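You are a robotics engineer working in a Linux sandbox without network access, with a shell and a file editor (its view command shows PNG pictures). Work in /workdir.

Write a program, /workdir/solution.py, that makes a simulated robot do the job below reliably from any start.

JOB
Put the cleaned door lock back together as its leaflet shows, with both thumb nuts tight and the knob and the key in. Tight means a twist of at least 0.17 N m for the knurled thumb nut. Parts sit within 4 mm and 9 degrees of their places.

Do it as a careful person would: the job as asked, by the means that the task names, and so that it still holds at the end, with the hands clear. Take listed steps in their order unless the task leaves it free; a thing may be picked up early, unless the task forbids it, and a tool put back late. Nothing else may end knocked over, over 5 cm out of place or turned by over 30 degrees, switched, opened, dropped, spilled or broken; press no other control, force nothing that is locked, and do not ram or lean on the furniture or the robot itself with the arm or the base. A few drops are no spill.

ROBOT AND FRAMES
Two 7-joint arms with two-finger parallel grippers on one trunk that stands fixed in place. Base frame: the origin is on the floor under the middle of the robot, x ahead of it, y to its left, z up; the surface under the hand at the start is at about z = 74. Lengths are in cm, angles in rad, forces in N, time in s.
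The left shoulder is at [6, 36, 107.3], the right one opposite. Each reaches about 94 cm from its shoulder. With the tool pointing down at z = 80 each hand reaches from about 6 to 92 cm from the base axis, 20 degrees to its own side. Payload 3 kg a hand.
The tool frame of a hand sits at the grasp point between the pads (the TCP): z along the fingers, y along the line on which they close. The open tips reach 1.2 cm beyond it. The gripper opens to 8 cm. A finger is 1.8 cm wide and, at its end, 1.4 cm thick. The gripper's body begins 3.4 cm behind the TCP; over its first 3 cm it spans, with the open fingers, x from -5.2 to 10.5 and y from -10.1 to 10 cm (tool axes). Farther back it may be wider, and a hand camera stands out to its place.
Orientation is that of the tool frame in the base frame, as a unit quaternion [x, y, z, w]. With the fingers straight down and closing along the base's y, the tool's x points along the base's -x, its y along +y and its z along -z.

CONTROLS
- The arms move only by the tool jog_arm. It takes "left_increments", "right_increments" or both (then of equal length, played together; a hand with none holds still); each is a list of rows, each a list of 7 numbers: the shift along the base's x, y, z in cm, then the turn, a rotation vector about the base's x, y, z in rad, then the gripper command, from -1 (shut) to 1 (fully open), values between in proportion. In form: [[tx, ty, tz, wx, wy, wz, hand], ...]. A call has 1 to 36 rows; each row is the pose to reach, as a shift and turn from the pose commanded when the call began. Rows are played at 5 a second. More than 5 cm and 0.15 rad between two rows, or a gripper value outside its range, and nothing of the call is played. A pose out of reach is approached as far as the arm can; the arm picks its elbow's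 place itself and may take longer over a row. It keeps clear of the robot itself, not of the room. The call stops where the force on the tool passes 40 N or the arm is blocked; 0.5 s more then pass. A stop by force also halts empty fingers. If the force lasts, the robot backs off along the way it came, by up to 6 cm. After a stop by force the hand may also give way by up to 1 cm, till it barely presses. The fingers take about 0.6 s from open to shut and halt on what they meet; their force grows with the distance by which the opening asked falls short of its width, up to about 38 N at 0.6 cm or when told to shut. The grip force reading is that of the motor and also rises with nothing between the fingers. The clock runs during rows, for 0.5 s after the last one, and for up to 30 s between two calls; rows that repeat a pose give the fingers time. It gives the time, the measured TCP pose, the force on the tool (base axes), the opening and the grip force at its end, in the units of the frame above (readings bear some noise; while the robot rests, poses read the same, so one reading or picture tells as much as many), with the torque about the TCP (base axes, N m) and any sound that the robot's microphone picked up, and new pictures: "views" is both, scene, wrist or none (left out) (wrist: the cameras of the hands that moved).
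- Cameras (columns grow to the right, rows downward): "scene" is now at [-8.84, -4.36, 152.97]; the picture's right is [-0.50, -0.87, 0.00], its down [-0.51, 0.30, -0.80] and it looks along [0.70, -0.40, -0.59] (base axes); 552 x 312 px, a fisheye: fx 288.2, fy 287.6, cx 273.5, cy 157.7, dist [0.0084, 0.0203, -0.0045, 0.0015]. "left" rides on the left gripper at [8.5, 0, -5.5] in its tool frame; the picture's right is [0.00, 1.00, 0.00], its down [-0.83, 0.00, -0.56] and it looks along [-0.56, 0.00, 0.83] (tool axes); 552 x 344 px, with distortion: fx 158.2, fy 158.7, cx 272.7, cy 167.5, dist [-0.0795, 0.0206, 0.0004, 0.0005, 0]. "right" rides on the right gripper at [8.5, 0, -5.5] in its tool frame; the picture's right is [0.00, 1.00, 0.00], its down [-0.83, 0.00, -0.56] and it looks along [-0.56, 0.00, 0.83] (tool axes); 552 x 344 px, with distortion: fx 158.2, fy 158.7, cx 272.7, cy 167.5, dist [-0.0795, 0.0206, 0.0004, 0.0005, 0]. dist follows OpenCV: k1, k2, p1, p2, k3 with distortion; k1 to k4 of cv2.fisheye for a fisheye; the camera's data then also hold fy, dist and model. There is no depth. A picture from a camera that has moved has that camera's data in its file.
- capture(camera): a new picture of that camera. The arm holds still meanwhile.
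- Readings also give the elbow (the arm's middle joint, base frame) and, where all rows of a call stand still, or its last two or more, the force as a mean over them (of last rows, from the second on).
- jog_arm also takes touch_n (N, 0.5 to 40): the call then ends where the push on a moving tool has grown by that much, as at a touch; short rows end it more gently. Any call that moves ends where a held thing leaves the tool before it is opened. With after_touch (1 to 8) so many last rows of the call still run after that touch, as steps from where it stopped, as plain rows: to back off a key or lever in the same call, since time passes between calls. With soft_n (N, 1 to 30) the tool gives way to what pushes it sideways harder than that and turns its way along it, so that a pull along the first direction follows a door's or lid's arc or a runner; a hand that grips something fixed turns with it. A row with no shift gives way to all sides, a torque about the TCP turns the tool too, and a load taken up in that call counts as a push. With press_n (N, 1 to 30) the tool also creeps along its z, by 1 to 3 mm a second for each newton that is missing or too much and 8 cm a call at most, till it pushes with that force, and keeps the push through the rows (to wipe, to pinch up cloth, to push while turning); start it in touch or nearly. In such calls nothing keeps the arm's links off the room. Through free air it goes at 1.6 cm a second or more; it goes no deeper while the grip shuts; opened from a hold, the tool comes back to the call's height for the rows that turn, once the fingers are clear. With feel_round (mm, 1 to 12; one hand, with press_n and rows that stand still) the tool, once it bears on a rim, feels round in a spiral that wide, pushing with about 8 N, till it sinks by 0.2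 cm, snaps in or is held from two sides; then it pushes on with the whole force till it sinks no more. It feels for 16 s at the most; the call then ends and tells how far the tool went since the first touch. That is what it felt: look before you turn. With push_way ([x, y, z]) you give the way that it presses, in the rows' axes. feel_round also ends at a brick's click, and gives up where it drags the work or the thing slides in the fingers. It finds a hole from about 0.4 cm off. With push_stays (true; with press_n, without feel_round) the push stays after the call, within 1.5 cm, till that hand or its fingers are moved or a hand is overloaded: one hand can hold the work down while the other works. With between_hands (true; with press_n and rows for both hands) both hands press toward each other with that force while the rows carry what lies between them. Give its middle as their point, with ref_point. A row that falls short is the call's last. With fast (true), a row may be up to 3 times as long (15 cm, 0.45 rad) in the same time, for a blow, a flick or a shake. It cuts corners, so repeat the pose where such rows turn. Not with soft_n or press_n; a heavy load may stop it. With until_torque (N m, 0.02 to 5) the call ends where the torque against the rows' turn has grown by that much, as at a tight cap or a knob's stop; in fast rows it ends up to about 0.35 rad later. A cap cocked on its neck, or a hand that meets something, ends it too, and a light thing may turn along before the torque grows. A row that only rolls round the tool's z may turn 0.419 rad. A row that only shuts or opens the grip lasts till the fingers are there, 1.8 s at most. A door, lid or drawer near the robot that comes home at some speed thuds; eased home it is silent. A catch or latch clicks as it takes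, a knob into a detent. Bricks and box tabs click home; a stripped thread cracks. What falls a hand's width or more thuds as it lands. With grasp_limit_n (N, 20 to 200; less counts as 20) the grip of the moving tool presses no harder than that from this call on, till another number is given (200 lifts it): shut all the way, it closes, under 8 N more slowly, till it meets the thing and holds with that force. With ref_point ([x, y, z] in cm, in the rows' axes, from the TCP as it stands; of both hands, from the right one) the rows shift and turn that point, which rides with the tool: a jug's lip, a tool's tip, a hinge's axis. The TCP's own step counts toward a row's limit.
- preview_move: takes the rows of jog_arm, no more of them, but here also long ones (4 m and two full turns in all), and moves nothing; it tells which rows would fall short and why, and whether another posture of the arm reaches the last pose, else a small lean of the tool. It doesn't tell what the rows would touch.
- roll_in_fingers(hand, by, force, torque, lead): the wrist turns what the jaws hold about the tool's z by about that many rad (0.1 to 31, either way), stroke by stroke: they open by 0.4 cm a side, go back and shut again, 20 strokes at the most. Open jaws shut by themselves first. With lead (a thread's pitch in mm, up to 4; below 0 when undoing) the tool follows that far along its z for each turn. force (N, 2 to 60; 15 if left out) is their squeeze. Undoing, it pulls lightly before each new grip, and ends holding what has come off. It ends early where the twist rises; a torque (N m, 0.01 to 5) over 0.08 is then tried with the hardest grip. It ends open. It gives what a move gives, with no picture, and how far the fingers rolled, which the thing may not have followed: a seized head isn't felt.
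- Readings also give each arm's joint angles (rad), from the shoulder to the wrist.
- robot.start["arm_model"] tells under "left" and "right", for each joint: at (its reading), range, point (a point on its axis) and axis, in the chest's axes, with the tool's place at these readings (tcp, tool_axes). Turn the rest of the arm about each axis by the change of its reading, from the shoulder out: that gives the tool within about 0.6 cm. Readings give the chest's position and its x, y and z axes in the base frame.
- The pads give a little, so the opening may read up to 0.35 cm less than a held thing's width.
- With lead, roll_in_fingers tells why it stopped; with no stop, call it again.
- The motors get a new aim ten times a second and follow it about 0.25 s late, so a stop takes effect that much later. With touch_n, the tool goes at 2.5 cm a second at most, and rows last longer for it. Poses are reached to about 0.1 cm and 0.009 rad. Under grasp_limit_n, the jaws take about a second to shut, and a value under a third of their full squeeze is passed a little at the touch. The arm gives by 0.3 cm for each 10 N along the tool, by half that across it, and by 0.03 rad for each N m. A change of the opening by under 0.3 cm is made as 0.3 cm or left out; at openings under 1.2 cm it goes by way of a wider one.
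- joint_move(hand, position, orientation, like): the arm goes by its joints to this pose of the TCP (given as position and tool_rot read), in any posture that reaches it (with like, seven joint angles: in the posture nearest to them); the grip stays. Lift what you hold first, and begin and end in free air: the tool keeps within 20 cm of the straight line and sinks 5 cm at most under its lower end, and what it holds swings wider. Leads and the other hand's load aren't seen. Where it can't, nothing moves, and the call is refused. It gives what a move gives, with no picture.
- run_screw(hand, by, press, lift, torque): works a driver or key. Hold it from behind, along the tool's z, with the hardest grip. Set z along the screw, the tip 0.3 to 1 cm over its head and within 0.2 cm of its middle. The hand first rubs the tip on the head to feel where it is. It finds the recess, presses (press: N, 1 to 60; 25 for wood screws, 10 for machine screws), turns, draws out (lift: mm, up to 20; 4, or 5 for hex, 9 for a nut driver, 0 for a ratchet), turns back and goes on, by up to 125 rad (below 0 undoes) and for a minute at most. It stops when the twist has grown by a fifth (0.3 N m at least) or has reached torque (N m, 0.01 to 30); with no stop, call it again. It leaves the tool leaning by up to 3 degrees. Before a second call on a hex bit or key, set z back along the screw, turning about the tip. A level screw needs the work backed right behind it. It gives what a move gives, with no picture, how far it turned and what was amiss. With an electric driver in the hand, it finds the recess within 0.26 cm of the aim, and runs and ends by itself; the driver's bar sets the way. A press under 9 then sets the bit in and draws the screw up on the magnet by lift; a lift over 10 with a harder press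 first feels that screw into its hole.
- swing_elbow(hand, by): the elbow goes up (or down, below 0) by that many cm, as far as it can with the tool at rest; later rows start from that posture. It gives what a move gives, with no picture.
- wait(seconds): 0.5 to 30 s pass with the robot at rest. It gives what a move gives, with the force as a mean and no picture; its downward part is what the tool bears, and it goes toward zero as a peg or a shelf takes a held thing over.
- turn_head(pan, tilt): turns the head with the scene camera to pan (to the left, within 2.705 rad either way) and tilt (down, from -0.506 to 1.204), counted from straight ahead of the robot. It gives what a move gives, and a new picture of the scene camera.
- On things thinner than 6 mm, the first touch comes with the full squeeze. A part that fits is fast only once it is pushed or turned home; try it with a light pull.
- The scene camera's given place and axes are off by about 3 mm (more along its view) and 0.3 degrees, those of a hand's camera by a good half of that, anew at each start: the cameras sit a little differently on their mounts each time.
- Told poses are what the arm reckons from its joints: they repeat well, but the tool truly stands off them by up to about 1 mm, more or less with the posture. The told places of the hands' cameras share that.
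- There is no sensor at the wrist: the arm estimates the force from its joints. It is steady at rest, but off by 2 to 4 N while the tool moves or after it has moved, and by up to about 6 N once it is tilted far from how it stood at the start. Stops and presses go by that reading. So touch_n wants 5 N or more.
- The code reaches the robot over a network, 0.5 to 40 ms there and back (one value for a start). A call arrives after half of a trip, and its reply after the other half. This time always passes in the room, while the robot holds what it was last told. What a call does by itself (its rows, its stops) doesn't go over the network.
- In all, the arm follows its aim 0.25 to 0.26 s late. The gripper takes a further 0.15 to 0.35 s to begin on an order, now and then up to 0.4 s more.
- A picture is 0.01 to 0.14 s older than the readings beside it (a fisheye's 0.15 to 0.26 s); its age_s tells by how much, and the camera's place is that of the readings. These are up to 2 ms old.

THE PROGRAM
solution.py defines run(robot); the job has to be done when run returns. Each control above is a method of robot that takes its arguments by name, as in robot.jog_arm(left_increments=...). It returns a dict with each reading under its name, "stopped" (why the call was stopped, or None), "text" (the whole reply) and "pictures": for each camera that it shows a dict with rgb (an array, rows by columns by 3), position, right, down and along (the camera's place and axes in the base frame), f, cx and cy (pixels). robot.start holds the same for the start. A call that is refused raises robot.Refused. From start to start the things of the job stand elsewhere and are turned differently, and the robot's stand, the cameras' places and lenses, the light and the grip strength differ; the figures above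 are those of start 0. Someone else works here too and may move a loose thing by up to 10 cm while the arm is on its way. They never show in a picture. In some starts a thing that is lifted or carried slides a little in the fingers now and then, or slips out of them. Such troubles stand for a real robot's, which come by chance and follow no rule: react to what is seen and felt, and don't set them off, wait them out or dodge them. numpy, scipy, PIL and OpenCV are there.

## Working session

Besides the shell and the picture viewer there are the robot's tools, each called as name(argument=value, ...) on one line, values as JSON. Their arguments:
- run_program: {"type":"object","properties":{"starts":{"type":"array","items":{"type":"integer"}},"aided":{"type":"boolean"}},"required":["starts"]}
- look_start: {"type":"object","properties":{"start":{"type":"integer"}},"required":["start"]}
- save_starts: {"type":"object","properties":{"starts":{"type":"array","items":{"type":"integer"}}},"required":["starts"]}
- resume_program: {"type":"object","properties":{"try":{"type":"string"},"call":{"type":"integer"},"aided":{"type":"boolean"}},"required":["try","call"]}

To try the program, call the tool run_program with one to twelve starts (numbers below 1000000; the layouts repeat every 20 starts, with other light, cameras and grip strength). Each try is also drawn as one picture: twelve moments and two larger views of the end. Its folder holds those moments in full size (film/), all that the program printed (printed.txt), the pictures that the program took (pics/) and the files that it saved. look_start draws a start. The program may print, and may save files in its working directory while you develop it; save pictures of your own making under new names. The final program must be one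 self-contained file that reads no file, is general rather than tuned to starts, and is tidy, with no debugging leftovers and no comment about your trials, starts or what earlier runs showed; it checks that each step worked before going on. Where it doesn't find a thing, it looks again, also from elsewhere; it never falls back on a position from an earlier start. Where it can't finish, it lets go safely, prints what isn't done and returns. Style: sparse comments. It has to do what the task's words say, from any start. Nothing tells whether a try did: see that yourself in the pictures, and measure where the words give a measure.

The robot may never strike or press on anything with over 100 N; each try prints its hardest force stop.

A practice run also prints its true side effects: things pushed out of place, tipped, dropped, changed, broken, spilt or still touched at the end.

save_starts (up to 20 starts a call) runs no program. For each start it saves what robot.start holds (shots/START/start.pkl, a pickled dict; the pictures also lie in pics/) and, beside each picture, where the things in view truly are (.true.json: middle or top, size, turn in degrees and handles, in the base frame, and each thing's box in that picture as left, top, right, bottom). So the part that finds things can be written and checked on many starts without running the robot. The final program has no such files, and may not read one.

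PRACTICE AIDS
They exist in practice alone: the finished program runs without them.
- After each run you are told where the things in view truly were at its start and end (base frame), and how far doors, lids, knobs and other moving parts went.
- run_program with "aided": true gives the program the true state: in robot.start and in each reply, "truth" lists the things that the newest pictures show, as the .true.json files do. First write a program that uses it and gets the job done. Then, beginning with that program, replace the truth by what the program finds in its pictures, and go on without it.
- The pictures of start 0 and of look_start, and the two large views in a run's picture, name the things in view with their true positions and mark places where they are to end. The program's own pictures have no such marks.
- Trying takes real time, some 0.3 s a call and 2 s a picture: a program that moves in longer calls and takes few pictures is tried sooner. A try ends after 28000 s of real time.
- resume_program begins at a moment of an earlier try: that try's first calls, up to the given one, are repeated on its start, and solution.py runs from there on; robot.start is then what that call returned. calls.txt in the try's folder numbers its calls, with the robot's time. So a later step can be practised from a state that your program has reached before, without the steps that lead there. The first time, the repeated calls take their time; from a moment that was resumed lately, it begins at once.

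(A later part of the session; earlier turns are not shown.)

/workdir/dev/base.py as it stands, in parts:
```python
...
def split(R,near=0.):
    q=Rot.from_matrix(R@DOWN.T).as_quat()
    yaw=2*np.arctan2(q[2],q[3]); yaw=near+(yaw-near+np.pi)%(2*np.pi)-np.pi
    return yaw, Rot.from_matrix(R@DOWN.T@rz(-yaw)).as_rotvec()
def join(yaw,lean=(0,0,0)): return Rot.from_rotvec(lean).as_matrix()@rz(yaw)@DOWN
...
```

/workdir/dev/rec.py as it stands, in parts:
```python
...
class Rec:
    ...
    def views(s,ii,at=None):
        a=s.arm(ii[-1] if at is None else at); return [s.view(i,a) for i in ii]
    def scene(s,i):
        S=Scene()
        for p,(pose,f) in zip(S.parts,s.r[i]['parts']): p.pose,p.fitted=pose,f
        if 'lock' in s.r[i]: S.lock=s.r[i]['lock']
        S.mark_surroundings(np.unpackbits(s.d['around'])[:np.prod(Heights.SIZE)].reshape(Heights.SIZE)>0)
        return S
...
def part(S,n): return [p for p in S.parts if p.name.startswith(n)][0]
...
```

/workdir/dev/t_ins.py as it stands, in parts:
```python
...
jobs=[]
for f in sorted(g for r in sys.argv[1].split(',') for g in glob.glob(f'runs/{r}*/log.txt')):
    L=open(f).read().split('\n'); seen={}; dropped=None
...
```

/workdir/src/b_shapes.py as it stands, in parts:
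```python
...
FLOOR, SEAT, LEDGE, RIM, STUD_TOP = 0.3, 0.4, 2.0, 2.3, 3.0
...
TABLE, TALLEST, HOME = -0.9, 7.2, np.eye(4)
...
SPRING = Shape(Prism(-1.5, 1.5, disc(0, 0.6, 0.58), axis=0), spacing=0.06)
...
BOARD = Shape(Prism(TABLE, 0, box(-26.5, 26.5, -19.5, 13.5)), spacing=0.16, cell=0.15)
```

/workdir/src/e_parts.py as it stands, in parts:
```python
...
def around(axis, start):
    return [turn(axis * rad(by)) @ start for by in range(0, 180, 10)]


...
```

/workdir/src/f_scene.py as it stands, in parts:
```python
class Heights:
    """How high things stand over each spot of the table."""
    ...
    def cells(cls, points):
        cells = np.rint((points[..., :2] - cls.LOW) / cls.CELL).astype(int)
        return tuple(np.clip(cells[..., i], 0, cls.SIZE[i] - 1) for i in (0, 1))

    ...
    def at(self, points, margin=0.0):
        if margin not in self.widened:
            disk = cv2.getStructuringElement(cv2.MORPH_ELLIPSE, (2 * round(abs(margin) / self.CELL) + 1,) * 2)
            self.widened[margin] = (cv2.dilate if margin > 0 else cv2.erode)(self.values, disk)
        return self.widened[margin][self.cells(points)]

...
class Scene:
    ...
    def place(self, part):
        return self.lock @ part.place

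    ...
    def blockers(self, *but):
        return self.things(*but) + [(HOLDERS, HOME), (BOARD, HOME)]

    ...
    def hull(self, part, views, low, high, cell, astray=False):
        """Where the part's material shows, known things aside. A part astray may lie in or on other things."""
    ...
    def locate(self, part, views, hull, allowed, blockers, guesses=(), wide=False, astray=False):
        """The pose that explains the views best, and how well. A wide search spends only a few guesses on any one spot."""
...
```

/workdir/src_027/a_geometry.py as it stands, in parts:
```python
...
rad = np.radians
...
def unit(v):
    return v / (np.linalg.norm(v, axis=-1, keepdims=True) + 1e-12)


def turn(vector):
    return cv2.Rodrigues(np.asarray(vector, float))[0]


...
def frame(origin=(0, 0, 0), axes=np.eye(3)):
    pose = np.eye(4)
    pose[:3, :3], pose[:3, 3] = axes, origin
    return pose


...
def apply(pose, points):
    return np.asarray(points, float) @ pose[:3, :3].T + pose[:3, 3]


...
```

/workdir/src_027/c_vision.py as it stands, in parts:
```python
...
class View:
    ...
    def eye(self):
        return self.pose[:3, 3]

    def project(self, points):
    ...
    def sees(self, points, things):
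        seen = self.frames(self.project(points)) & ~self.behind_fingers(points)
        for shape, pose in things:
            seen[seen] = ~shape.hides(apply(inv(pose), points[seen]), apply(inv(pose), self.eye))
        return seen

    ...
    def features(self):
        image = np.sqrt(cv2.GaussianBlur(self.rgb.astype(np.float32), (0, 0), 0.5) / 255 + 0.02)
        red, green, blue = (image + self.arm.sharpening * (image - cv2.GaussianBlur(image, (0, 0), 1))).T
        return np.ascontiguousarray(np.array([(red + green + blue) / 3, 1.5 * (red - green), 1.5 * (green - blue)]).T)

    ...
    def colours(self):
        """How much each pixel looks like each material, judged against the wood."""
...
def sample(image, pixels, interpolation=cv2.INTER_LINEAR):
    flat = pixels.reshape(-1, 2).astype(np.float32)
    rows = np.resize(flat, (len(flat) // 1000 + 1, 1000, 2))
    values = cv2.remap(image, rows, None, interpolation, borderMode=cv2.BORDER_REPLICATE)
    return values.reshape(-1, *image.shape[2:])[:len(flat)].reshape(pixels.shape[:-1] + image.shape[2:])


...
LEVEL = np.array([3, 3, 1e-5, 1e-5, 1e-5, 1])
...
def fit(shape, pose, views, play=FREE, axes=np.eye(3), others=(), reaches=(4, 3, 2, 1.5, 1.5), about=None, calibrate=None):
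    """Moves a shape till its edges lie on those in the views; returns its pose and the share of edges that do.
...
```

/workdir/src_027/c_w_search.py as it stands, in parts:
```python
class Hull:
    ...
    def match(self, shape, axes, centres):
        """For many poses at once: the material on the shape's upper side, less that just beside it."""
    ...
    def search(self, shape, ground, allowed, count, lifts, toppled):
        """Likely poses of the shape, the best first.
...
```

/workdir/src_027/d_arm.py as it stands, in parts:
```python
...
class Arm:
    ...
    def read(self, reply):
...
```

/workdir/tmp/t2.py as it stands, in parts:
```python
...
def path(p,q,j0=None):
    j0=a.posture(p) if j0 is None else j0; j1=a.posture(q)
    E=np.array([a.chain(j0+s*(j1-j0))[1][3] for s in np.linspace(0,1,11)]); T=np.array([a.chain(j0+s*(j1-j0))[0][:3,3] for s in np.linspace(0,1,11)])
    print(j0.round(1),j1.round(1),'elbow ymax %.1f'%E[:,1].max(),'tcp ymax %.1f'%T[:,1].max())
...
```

View /workdir/tmp/o.png

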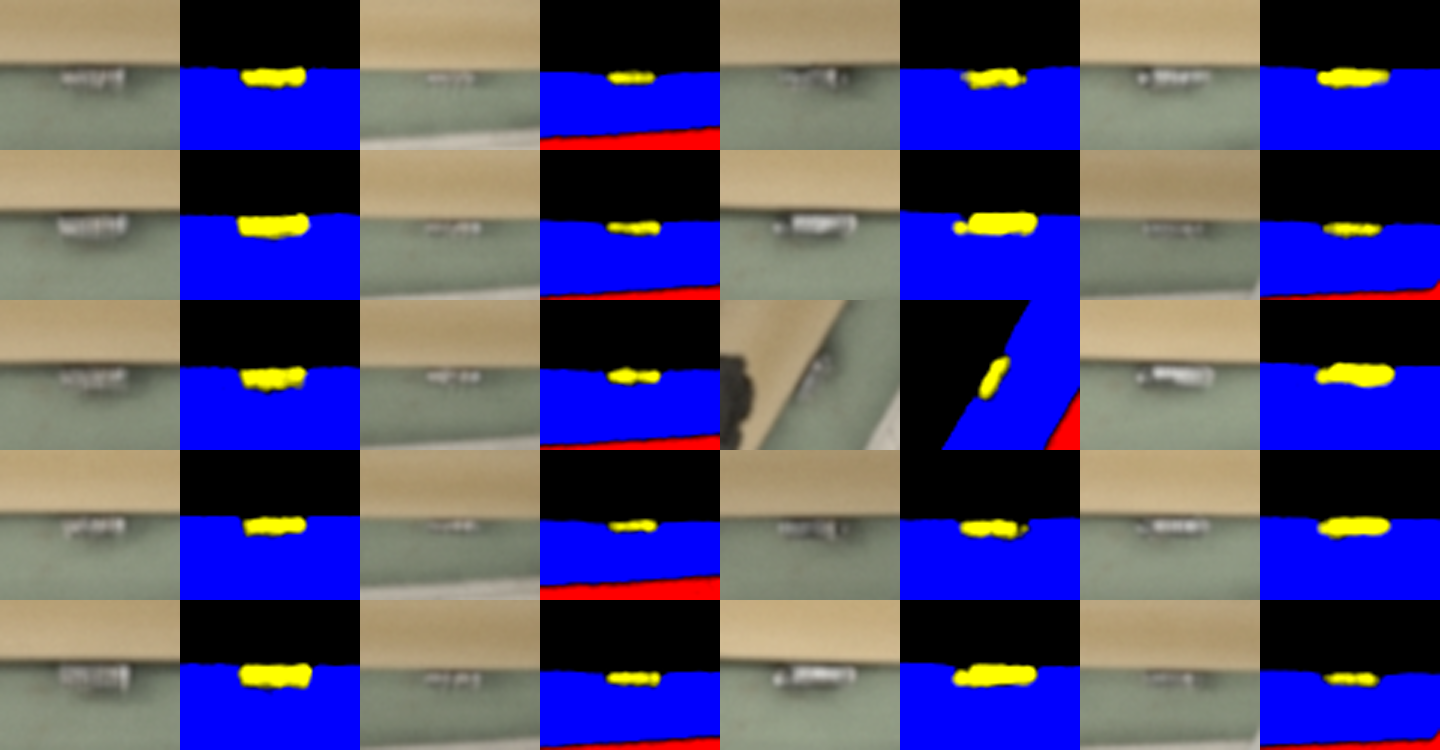

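```bash
cd /workdir && cat > dev/t_sp2.py <<'E'
from rec import *
R=Rec('028_start136')
c=np.array([-0.8,14.25,-0.3])
G=[[7, 8, 9, 10, 11, 12, 13, 14, 15], [69, 70, 71, 72, 73, 74, 75, 76], [80, 81, 82, 83, 84, 85, 86, 87, 88], [92, 93, 94, 95, 96, 97, 98, 99, 100], [107, 108, 109, 110, 111, 112, 113, 114]]
ims=[]
for g in G[:3]:
    V=R.views(g); S=R.scene(g[-1]+1); P=part(S,'spring'); P.pose=None
    H=S.hull(P,V,BOARD.low[:2]-11,BOARD.high[:2]+11,0.3)
    top=H.values.max(2); i=tuple(np.rint((c[:2]-H.low[:2])/.3).astype(int))
    print('hull',top[i[0]-6:i[0]+7,i[1]-3:i[1]+4].max(0).round(2),'sum',top.sum().round(1),'here',top[i[0]-8:i[0]+9,i[1]-5:i[1]+6].sum().round(1))
    ims.append(cv2.resize(np.uint8(255*top.T[::-1].clip(0,1)**.5),None,fx=2,fy=2))
    def allowed(p): return ~S.around[Heights.cells(p)] & (S.bare.at(p,9.0)>TABLE/2)
    F=H.search(SPRING,S.bare.at,allowed,800,(0,0,1),.3)
    near=[k for k,f in enumerate(F) if np.linalg.norm(apply(f,SPRING.centre)-c)<1.5]
    print('rank',near[:5],len(near),[apply(F[k],SPRING.centre).round(1).tolist() for k in near[:3]], H.match(SPRING,np.eye(3)[None],c[None]))
    print([ (apply(F[k],SPRING.centre).round(0).tolist(),H.match(SPRING,F[k][None,:3,:3],apply(F[k],SPRING.centre)[None]).round(2)) for k in (0,20,50,100)])
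    p,m=S.locate(P,V,H,allowed,S.blockers(P),wide=True); print('found',apply(p,SPRING.centre).round(1),m)
    p,m=S.locate(P,V,H,lambda q:np.linalg.norm((q-c)[...,:2],axis=-1)<3,S.blockers(P),[frame(c-SPRING.centre)]); print('local',apply(p,SPRING.centre).round(1),m)
cv2.imwrite('tmp/o.png',np.hstack(ims))
E
python dev/t_sp2.py
```

```text
hull [0.23 0.62 0.91 0.93 0.89 0.58 0.11] sum 102.3 here 40.0
rank [0, 1, 2, 3, 4] 201 [[-0.8, 14.2, -0.3], [-0.7, 14.1, -0.3], [-0.7, 14.1, -0.3]] [0.406]
[([-1.0, 14.0, -0.0], array([0.45])), ([-1.0, 14.0, -0.0], array([0.39])), ([-0.0, 14.0, -0.0], array([0.34])), ([-1.0, 15.0, -0.0], array([0.15]))]
found [22.8  6.   1. ] 0.24356923138174033
local [-0.8 13.8 -0.1] 0.1704860326870702
hull [0.16 0.49 0.94 0.96 0.83 0.29 0.07] sum 75.1 here 35.0
rank [0, 1, 2, 3, 4] 243 [[-0.9, 14.2, -0.3], [-0.9, 14.2, -0.3], [-0.9, 14.2, -0.3]] [0.456]
[([-1.0, 14.0, -0.0], array([0.49])), ([-0.0, 14.0, -0.0], array([0.42])), ([-1.0, 14.0, -0.0], array([0.34])), ([-2.0, 14.0, 0.0], array([0.29]))]
found [-9.9 -1.6  0.6] 0.2845614528888514
local [-0.8 14.   0.1] 0.5919718316118648
hull [0.13 0.51 0.97 0.96 0.85 0.4  0.07] sum 62.4 here 35.1
rank [0, 1, 2, 3, 4] 324 [[-0.7, 14.2, -0.3], [-0.8, 14.2, -0.3], [-0.9, 14.2, -0.3]] [0.44]
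[([-1.0, 14.0, -0.0], array([0.47])), ([-1.0, 14.0, -0.0], array([0.43])), ([-1.0, 14.0, -0.0], array([0.35])), ([-1.0, 14.0, -0.0], array([0.31]))]
found [-10.2  -1.2   1. ] 0.22866881725158766
local [-0.7 14.   0. ] 0.5035932247331978
```

View /workdir/tmp/o.png

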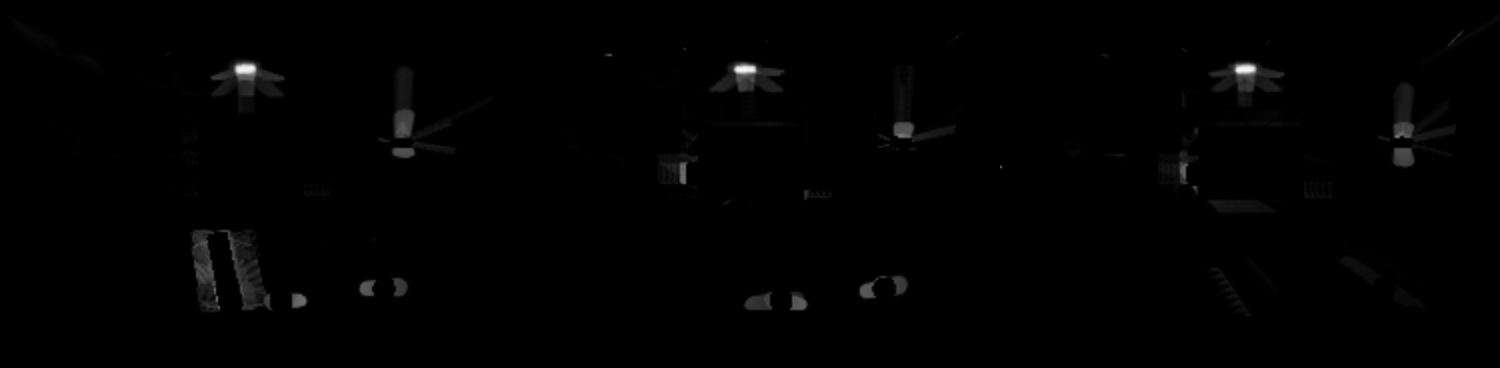

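```bash
cd /workdir && cat dev/sub.py dev/lib.py | head -60; cat > dev/t_sp3.py <<'E'
from rec import *
import re
rows=[]
for f in sorted(g for r in sys.argv[1].split(',') for g in glob.glob(f'runs/{r}*/log.txt')):
    L=open(f).read(); a=re.search(r'verify v(\d+) fol\S* ok',L); b=re.findall(r'verify v(\d+) spr\S* ok',L)
    if not a or not os.path.exists(f.replace('log.txt','rec.pkl')): continue
    R=Rec(f.split('/')[1]); out=f.split('/')[1][:3]+f.split('/')[1][9:]; ims=[]
    for i in [int(a[1])]+[int(x) for x in b[-1:]]:
        V=R.views([i,i+1,i+2]); S=R.scene(min(i+3,len(R.r)-1)); P=part(S,'spring'); pose=S.place(P) if not ims else P.pose
        pose,sup=fit(SPRING,pose,V,LEVEL,others=S.blockers(P))
        H=S.hull(P,V,pose[:2,3]-4,pose[:2,3]+4,.2,True); col=H.match(SPRING,pose[None,:3,:3],apply(pose,SPRING.centre)[None])[0]
        pts,nr,_=SPRING.probes; top=apply(pose,SPRING.centre+pts[nr[:,2]>.5]); lg=[];sd=[];rel=[]
        for v in V:
            g=np.log(v.rgb.astype(np.float32).mean(2)+8); wood=np.median(g[(v.colours['wood']>.9)&(v.unblocked>0)])
            x=sample(g,v.project(top))[v.sees(top,S.blockers(P))]-wood
            fl=apply(S.lock,[(x_,y_,FLOOR) for x_ in np.arange(3,6.6,.3) for y_ in (-1.2,-.9,-.6,-.3)]); fl=fl[v.sees(fl,S.blockers())]
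            f0=np.median(sample(g,v.project(fl)))-wood if len(fl) else np.nan
            if len(x)>5: lg.append(x.mean()); sd.append(x.std()); rel.append(x.mean()-f0)
        out+=f"  | sup {sup:.2f} col {col:.2f} light {np.mean(lg):.2f} rel {np.nanmean(rel):.2f} sd {np.mean(sd):.2f}"
        v=V[0]; p=v.project(apply(pose,SPRING.centre)[None])[0].astype(int); im=np.pad(v.rgb,((60,60),(60,60),(0,0)))
        ims.append(cv2.resize(im[p[1]+30:p[1]+90,p[0]+30:p[0]+90],None,fx=2,fy=2))
    print(out); rows.append(np.vstack((ims*2)[:2]))
rows+=[rows[0]*0]*(-len(rows)%12)
cv2.imwrite('tmp/o.png',np.vstack([np.hstack(rows[i:i+12]) for i in range(0,len(rows),12)])[...,::-1])
E
python dev/t_sp3.py 024,025,028 2>&1 | grep -v -i warn
```

```text
def sub(p,*pairs):
    p='/workdir/'+(p if '/' in p else 'src/'+p); s=open(p).read()
    for a,b in zip(pairs[::2],pairs[1::2]):
        assert a in s,(p,a); s=s.replace(a,b)
    open(p,'w').write(s)
import glob,os
_d=os.path.dirname(os.path.abspath(__file__))
for _f in sorted(glob.glob(_d+'/../src/*.py')): exec(compile(open(_f).read(),_f,'exec'))
import pickle
def load(f): return pickle.load(open(f,'rb'))
def save(f,im): cv2.imwrite(f,np.ascontiguousarray(im[...,::-1]) if im.ndim==3 else im)
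def up(im,k): return cv2.resize(im,None,fx=k,fy=k,interpolation=cv2.INTER_CUBIC)
def sheet(ims,per):
    h=max(i.shape[0] for i in ims); w=max(i.shape[1] for i in ims)
    ims=[np.pad(i,((0,h-i.shape[0]),(0,w-i.shape[1]),(0,0))) for i in ims]; ims+=[ims[0]*0]*(-len(ims)%per)
    return np.vstack([np.hstack(ims[i:i+per]) for i in range(0,len(ims),per)])
np.set_printoptions(precision=3,suppress=True,linewidth=160)
class FakeArm:
    def __init__(s,side='right'): s.mount=np.eye(4); s.offset=np.eye(4); s.sharpening=0.; s.side=side; s.origin=np.eye(4)
def view_of(rec,arm):
    arm.told=rec['pose'] if 'pose' in rec else frame(rec['p'],rec['R']); arm.width=rec['w']
    v=View(rec['pic'],arm); v.truth=rec.get('truth'); return v
def overlay(v,items,half=(45,35),k=4,others=(),at=None):
    """items: [(shape,pose)]"""
    m=np.round(v.project(apply(items[0][1],items[0][0].centre) if at is None else at)); m=np.clip(m,0,[551,343])
    im=up(cv2.getRectSubPix(v.rgb,(2*half[0],2*half[1]),(m[0]+.5,m[1]+.5)),k); im=(255*(im/255.)**.75).astype(np.uint8)
    for (shape,pose),c in zip(items,[(255,0,0),(0,255,255),(255,0,255),(0,255,0)]*5):
        pts,_=v.outline(shape,pose,[o for o in list(others)+list(items) if o[1] is not pose])
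        for p in v.project(apply(pose,pts))[::2]:
            cv2.circle(im,tuple(np.int32(((p-m-.5+np.array(half))*k-.5+k/2-k/2)*16)),9,c,-1,cv2.LINE_AA,4)
    return im
def show(pose):
    z=pose[:3,2]; return f"{pose[:3,3]} yaw {np.degrees(np.arctan2(pose[1,0],pose[0,0])):.1f} tilt {np.degrees(angle(z,Z)):.1f}"
def bright(im): return (255*(im/255.)**.75).astype(np.uint8)
02463  | sup 0.23 col 0.10 light -0.99 rel -0.57 sd 0.33  | sup 0.52 col 0.48 light -0.36 rel 0.04 sd 0.23
02464  | sup 0.32 col 0.15 light -0.86 rel -0.46 sd 0.35  | sup 0.42 col 0.32 light -0.55 rel -0.10 sd 0.35
02465  | sup 0.26 col 0.11 light -0.86 rel -0.48 sd 0.33  | sup 0.49 col 0.37 light -0.44 rel -0.08 sd 0.31
02466  | sup 0.38 col 0.19 light -0.76 rel -0.44 sd 0.38  | sup 0.51 col 0.27 light -0.60 rel -0.19 sd 0.46
02467  | sup 0.29 col 0.03 light -1.04 rel -0.55 sd 0.34  | sup 0.50 col 0.42 light -0.45 rel -0.04 sd 0.25
02473  | sup 0.20 col 0.11 light -0.93 rel -0.48 sd 0.34  | sup 0.56 col 0.45 light -0.37 rel -0.05 sd 0.34
02474  | sup 0.20 col 0.05 light -0.95 rel -0.52 sd 0.31  | sup 0.46 col 0.41 light -0.43 rel -0.07 sd 0.26
02476  | sup 0.34 col 0.01 light -0.96 rel -0.54 sd 0.32
02479  | sup 0.30 col 0.10 light -0.88 rel -0.44 sd 0.32  | sup 0.50 col 0.30 light -0.61 rel -0.15 sd 0.41
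02580  | sup 0.23 col 0.06 light -0.94 rel -0.58 sd 0.38  | sup 0.45 col 0.36 light -0.46 rel 0.03 sd 0.33
02581  | sup 0.27 col 0.12 light -0.89 rel -0.47 sd 0.33  | sup 0.47 col 0.41 light -0.48 rel -0.02 sd 0.37
02582  | sup 0.26 col 0.05 light -0.88 rel -0.50 sd 0.31  | sup 0.41 col 0.38 light -0.48 rel -0.13 sd 0.25
02588  | sup 0.28 col 0.06 light -0.92 rel -0.55 sd 0.41  | sup 0.39 col 0.34 light -0.58 rel -0.10 sd 0.34
02589  | sup 0.30 col 0.17 light -0.85 rel -0.48 sd 0.34  | sup 0.53 col 0.33 light -0.54 rel -0.09 sd 0.39
02590  | sup 0.31 col 0.11 light -0.72 rel -0.49 sd 0.39  | sup 0.42 col 0.29 light -0.53 rel -0.16 sd 0.34
02591  | sup 0.30 col 0.12 light -0.84 rel -0.48 sd 0.33  | sup 0.38 col 0.32 light -0.49 rel -0.05 sd 0.32
02592  | sup 0.25 col 0.06 light -0.89 rel -0.48 sd 0.31  | sup 0.44 col 0.40 light -0.45 rel -0.09 sd 0.22
02595  | sup 0.29 col 0.08 light -0.90 rel -0.50 sd 0.36  | sup 0.53 col 0.35 light -0.47 rel -0.13 sd 0.31
028131  | sup 0.24 col 0.10 light -0.96 rel -0.47 sd 0.36  | sup 0.54 col 0.38 light -0.50 rel 0.01 sd 0.38
028133  | sup 0.33 col 0.07 light -0.88 rel -0.46 sd 0.30  | sup 0.50 col 0.42 light -0.53 rel -0.06 sd 0.34
028136  | sup 0.29 col 0.10 light -0.95 rel -0.51 sd 0.32
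028137  | sup 0.30 col 0.08 light -0.93 rel -0.52 sd 0.33  | sup 0.49 col 0.40 light -0.49 rel -0.02 sd 0.37
028138  | sup 0.29 col 0.16 light -0.87 rel -0.47 sd 0.34  | sup 0.42 col 0.27 light -0.63 rel -0.20 sd 0.42
028139  | sup 0.37 col 0.04 light -1.00 rel -0.51 sd 0.28  | sup 0.55 col 0.34 light -0.52 rel -0.01 sd 0.29
028141  | sup 0.32 col 0.11 light -0.83 rel -0.47 sd 0.34  | sup 0.56 col 0.34 light -0.58 rel -0.12 sd 0.33
028145  | sup 0.24 col 0.07 light -0.89 rel -0.48 sd 0.34  | sup 0.52 col 0.44 light -0.39 rel -0.04 sd 0.29
028146  | sup 0.25 col 0.16 light -0.79 rel -0.42 sd 0.36  | sup 0.44 col 0.36 light -0.50 rel -0.08 sd 0.36
028148  | sup 0.25 col 0.12 light -0.84 rel -0.41 sd 0.33  | sup 0.47 col 0.32 light -0.62 rel -0.14 sd 0.39
```

View /workdir/tmp/o.png

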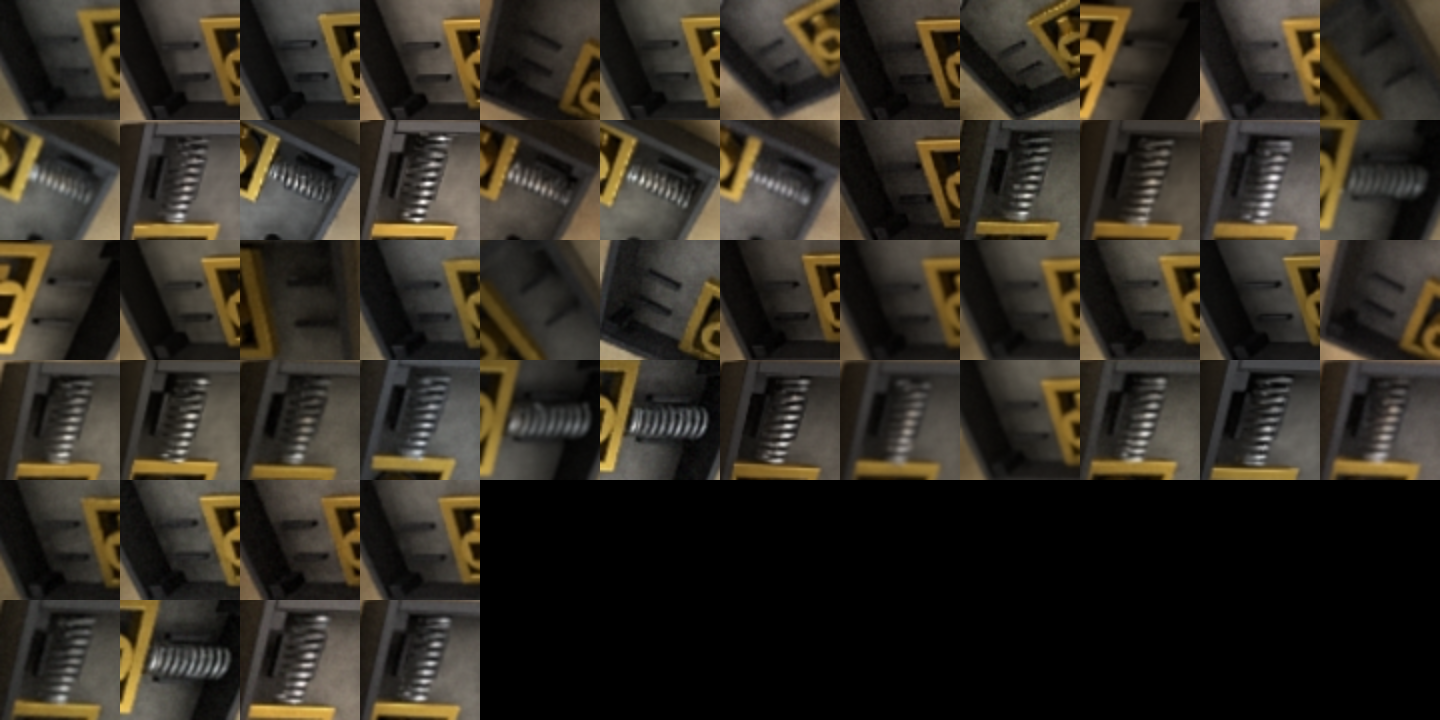

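```bash
cd /workdir && cat > dev/t_sp4.py <<'E'
from rec import *
import re
def coils(views,pose,others):
    out=[]
    axis=frame(apply(pose,SPRING.centre),pose[:3,:3])
    for v in views:
        line=apply(axis,np.outer(np.linspace(-1.1,1.1,45),X)); 
        to=v.eye-axis[:3,3]; to=unit(to-pose[:3,0]*(to@pose[:3,0])); line=line+0.5*to
        g=sample(v.features[...,0].copy(),v.project(line),cv2.INTER_CUBIC); seen=v.sees(line,others)
        r=np.abs(g-ndimage.uniform_filter1d(g,7))
        out.append(np.median(r*seen))
    return out
for f in sorted(g for r in sys.argv[1].split(',') for g in glob.glob(f'runs/{r}*/log.txt')):
    L=open(f).read(); a=re.search(r'verify v(\d+) fol\S* ok',L); b=re.findall(r'verify v(\d+) spr\S* ok',L)
    if not os.path.exists(f.replace('log.txt','rec.pkl')): continue
    R=Rec(f.split('/')[1]); out=f.split('/')[1][:3]+f.split('/')[1][9:]; k=0
    for i in ([int(a[1])]+[int(x) for x in b[-1:]]) if a else []:
        V=R.views([i,i+1,i+2]); S=R.scene(min(i+3,len(R.r)-1)); P=part(S,'spring'); pose=S.place(P) if not k else P.pose; k+=1
        pose,sup=fit(SPRING,pose,V,LEVEL,others=S.blockers(P))
        out+=f"  | {'empty' if k==1 else 'in'} "+' '.join('%.0f'%(1000*x) for x in coils(V,pose,S.blockers(P)))
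    for m in re.finditer(r'inspect v(\d+) spring (ASTRAY )?(\S+) \[(.*?)\] yaw (\S+) tilt (\S+) true-est \[(.*?)\]',L):
        i=int(m[1]); e=np.linalg.norm(np.array(m[7].split(),float)); V=R.views([i,i+1,i+2]); S=R.scene(i+2); P=part(S,'spring')
        if float(m[6])>12 or float(m[3])<.4: continue
        pose=frame(np.array(m[4].split(),float),turn(Z*rad(float(m[5]))))
        out+=f"  | {'A' if m[2] else ''}{'T' if e<.7 else 'F'} "+' '.join('%.0f'%(1000*x) for x in coils(V,pose,S.blockers(P)))
    print(out)
E
python dev/t_sp4.py 024,025,026,027,028 2>&1 | grep -v -i warn
```

```text
02463  | empty 5 2 2  | in 17 28 50  | T 43 16 22  | T 52 11 20  | AT 50 12 22
02464  | empty 3 1 3  | in 42 106 21  | T 41 58 17  | T 88 39 12  | T 84 27 16
02465  | empty 2 2 2  | in 53 75 107  | T 58 101 22
02466  | empty 3 2 3  | in 54 133 40  | T 88 76 14
02467  | empty 3 2 3  | in 26 38 44  | T 23 58 26
02473  | empty 3 1 3  | in 30 44 72  | T 62 49 60  | T 101 26 66  | T 81 40 28  | T 49 57 125  | T 90 57 9
02474  | empty 3 2 2  | in 16 28 29  | T 48 5 34  | T 45 51 9  | T 56 7 44
02476  | empty 4 2 2  | T 81 19 93  | T 79 33 25  | T 97 54 22  | T 69 82 31  | T 86 106 23  | T 80 115 23  | T 96 99 35  | T 84 76 25  | T 90 71 31  | T 113 39 27  | T 61 35 94  | T 81 133 25  | T 56 97 23  | T 84 40 99
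02479  | empty 2 3 3  | in 54 104 10  | T 50 78 67
02580  | empty 2 2 1  | in 49 101 11  | T 35 68 27
02581  | empty 3 3 3  | in 39 103 11  | T 85 17 36
02582  | empty 2 3 3  | in 19 15 9  | T 20 6 20  | T 18 9 34  | T 13 9 26  | T 16 4 15  | T 15 8 23  | T 29 10 48  | T 37 24 4  | T 35 10 48
02588  | empty 2 2 1  | in 38 94 8  | T 38 36 8  | T 68 6 50  | AT 49 88 14  | T 95 25 22
02589  | empty 2 1 2  | in 53 123 16  | T 36 16 43  | T 105 22 10
02590  | empty 2 3 2  | in 43 77 9  | T 41 7 36  | T 41 36 14
02591  | empty 3 2 3  | in 74 105 21  | T 93 51 53  | T 78 34 20
02592  | empty 1 2 1  | in 28 25 11  | T 13 45 3
02595  | empty 3 5 4  | in 83 45 32  | T 41 48 15
026100  | empty 3 2 2  | in 45 105 8  | T 25 15 72
026102  | empty 3 4 2  | in 91 77 27  | T 48 38 75  | T 43 69 45
026105  | empty 3 2 3  | T 47 61 15  | F 3 19 4  | F 4 0 0  | AT 69 84 47  | F 0 2 0  | F 4 0 1  | AT 43 71 13  | AT 59 99 21  | T 51 68 11  | AT 45 85 15
026108  | empty 2 2 1  | in 62 115 15  | T 41 48 15
026109  | empty 3 2 1  | in 52 103 20  | T 54 11 57  | T 94 67 23
02683  | empty 2 2 2  | in 74 54 21  | T 96 19 34
02696  | empty 2 2 3  | in 60 114 20  | F 0 0 0  | T 49 76 40  | T 97 52 19
02697  | T 61 72 16
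02698  | empty 3 2 2  | in 70 124 27  | T 89 83 35  | T 121 63 35
027120
027122
027123
027124
027126
027127  | T 131 138 25
028131  | empty 2 2 2  | in 81 119 19  | T 115 73 72
028133  | empty 4 3 4  | in 46 99 6  | T 40 27 31  | T 94 53 8  | T 63 33 10
028136  | empty 4 2 2  | AF 2 2 2  | AF 2 2 2  | AF 2 3 2  | AF 2 4 3  | AF 2 2 2  | AF 3 2 2  | AF 2 6 2  | AF 2 3 3  | AF 2 2 2  | AF 2 2 2  | AF 2 3 2  | AF 2 4 2
028137  | empty 3 3 6  | in 87 135 14  | T 94 24 78  | AT 91 67 21
028138  | empty 2 2 2  | in 49 120 15  | T 94 87 31  | T 108 50 35
028139  | empty 5 4 5  | in 61 120 12  | T 95 49 26
028141  | empty 4 4 5  | in 59 108 15  | T 118 24 45
028145  | empty 4 3 5  | in 81 52 32  | T 45 66 31
028146  | empty 3 3 3  | in 66 104 19
028148  | empty 4 3 3  | in 34 108 22  | T 23 56 14
```

```bash
cd /workdir && f=runs/028_start146/log.txt; n=$(grep -n -m1 -E "meet the robot|out of reach" $f | cut -d: -f1); grep -n -E "meet the robot|out of reach" $f | wc -l; grep -n "verify" $f | tail -3 | cut -c1-120; n=$(grep -n "verify" $f | tail -1 | cut -d: -f1); tail -n +$((n+2)) $f | cut -c1-260 | head -24; tail -5 $f | cut -c1-250
```

```text
104
80:[279 466s] verify v83 spr ok 0.44/0.47[-.01 -.02 0](0 0 1) true-est [ 0.11  0.01 -0.  ] yaw -180 tilt 22 lock 0.49 [0
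93:[311 523s] verify v93 cov ok 0.51/0.53[-.02 0 0](0 0 0) true-est [ 0.04 -0.04  0.02] yaw 1 tilt 0 lock 0.59 [-.03 .32
112:[370 763s] verify v113 fir ok 0.60/0.61[0 .01 0](0 0 4) true-est [ 0.14 -0.01 -0.01] yaw 131 tilt 0 lock 0.44 [.37 .
[380 780s] inspect v116 second nut 1.04 [ 17.76 -18.39  -0.  ] yaw -83.6 tilt 0.0 true-est [ 0.14 -0.02 -0.05] yaw -98 tilt 0 
[380 780s] next_move right second nut cost 0.7 open 3.4 lean 6 -> [  6.   -14.     0.03] yaw -90.0 tilt 0.0 
[383 789s]    ! jog_arm right hand out of reach, approached as far as the arm can: row 10 (row 10: the arm would meet the robot's body; short by 0.4 cm and 0.0 rad)
[384 789s]    ! jog_arm right hand out of reach, approached as far as the arm can: row 1 (row 1: the arm would meet the robot's body; short by 0.3 cm and 0.0 rad)
[385 790s]    ! jog_arm right hand out of reach, approached as far as the arm can: row 1 (row 1: joint 4 at its end (1 is at the shoulder); short by 0.8 cm and 0.0 rad)
[386 791s]    ! jog_arm right hand out of reach, approached as far as the arm can: row 1 (row 1: joint 4 at its end (1 is at the shoulder); short by 1.3 cm and 0.0 rad)
[387 792s]    ! jog_arm right hand out of reach, approached as far as the arm can: row 1 (row 1: joint 4 at its end (1 is at the shoulder); short by 1.8 cm and 0.0 rad)
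[389 792s]    ! jog_arm right hand out of reach, approached as far as the arm can: row 1 (row 1: joint 4 at its end (1 is at the shoulder); short by 0.9 cm and 0.0 rad)
[390 793s]    ! jog_arm right hand out of reach, approached as far as the arm can: row 1 (row 1: joint 4 at its end (1 is at the shoulder); short by 1.8 cm and 0.0 rad)
[390 793s] grip TROUBLE the right hand doesn't get to its place
[392 795s]    ! jog_arm right hand out of reach, approached as far as the arm can: row 1 (row 1: the arm would meet the robot's body; short by 0.5 cm and 0.0 rad)
[393 796s]    ! jog_arm right hand out of reach, approached as far as the arm can: row 1 (row 1: the arm would meet the robot's body; short by 1.0 cm and 0.0 rad)
[394 797s]    ! jog_arm right hand out of reach, approached as far as the arm can: row 1 (row 1: the arm would meet the robot's body; short by 1.5 cm and 0.0 rad)
[395 797s]    ! jog_arm right hand out of reach, approached as far as the arm can: row 1 (row 1: the arm would meet the robot's body; short by 2.0 cm and 0.0 rad)
[396 798s]    ! jog_arm right hand out of reach, approached as far as the arm can: row 1 (row 1: the arm would meet the robot's body; short by 2.5 cm and 0.0 rad)
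[396 798s] recover  
[397 799s]    ! jog_arm right hand out of reach, approached as far as the arm can: row 1 (row 1: the arm would meet the robot's body; short by 3.8 cm and 0.0 rad)
[398 800s]    ! jog_arm right hand out of reach, approached as far as the arm can: row 1 (row 1: the arm would meet the robot's body; short by 3.2 cm and 0.0 rad)
[400 802s]    ! jog_arm right hand out of reach, approached as far as the arm can: row 1 (row 1: the arm would meet the robot's body; short by 0.5 cm and 0.0 rad)
[401 802s]    ! jog_arm right hand out of reach, approached as far as the arm can: row 1 (row 1: the arm would meet the robot's body; short by 1.0 cm and 0.0 rad)
[402 803s]    ! jog_arm right hand out of reach, approached as far as the arm can: row 1 (row 1: the arm would meet the robot's body; short by 1.5 cm and 0.0 rad)
[403 804s]    ! jog_arm right hand out of reach, approached as far as the arm can: row 1 (row 1: the arm would meet the robot's body; short by 2.0 cm and 0.0 rad)
[404 805s]    ! jog_arm right hand out of reach, approached as far as the arm can: row 1 (row 1: the arm would meet the robot's body; short by 2.5 cm and 0.0 rad)
[404 805s] recover  
[500 880s]    ! jog_arm right hand out of reach, approached as far as the arm can: row 1 (row 1: the arm would meet the robot's body; short by 2.5 cm and 0.0 rad)
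[500 880s] recover  
[501 880s]    ! jog_arm right hand out of reach, approached as far as the arm can: row 1 (row 1: the arm would meet the robot's body; short by 3.6 cm and 0.0 rad)
[502 884s] swing_to q3 -1.3->-0.0 
[502 884s] END real 1562 cpu 149 {'jog_arm': 702, 'joint_move': 11, 'capture': 61, 'roll_in_fingers': 427}
```

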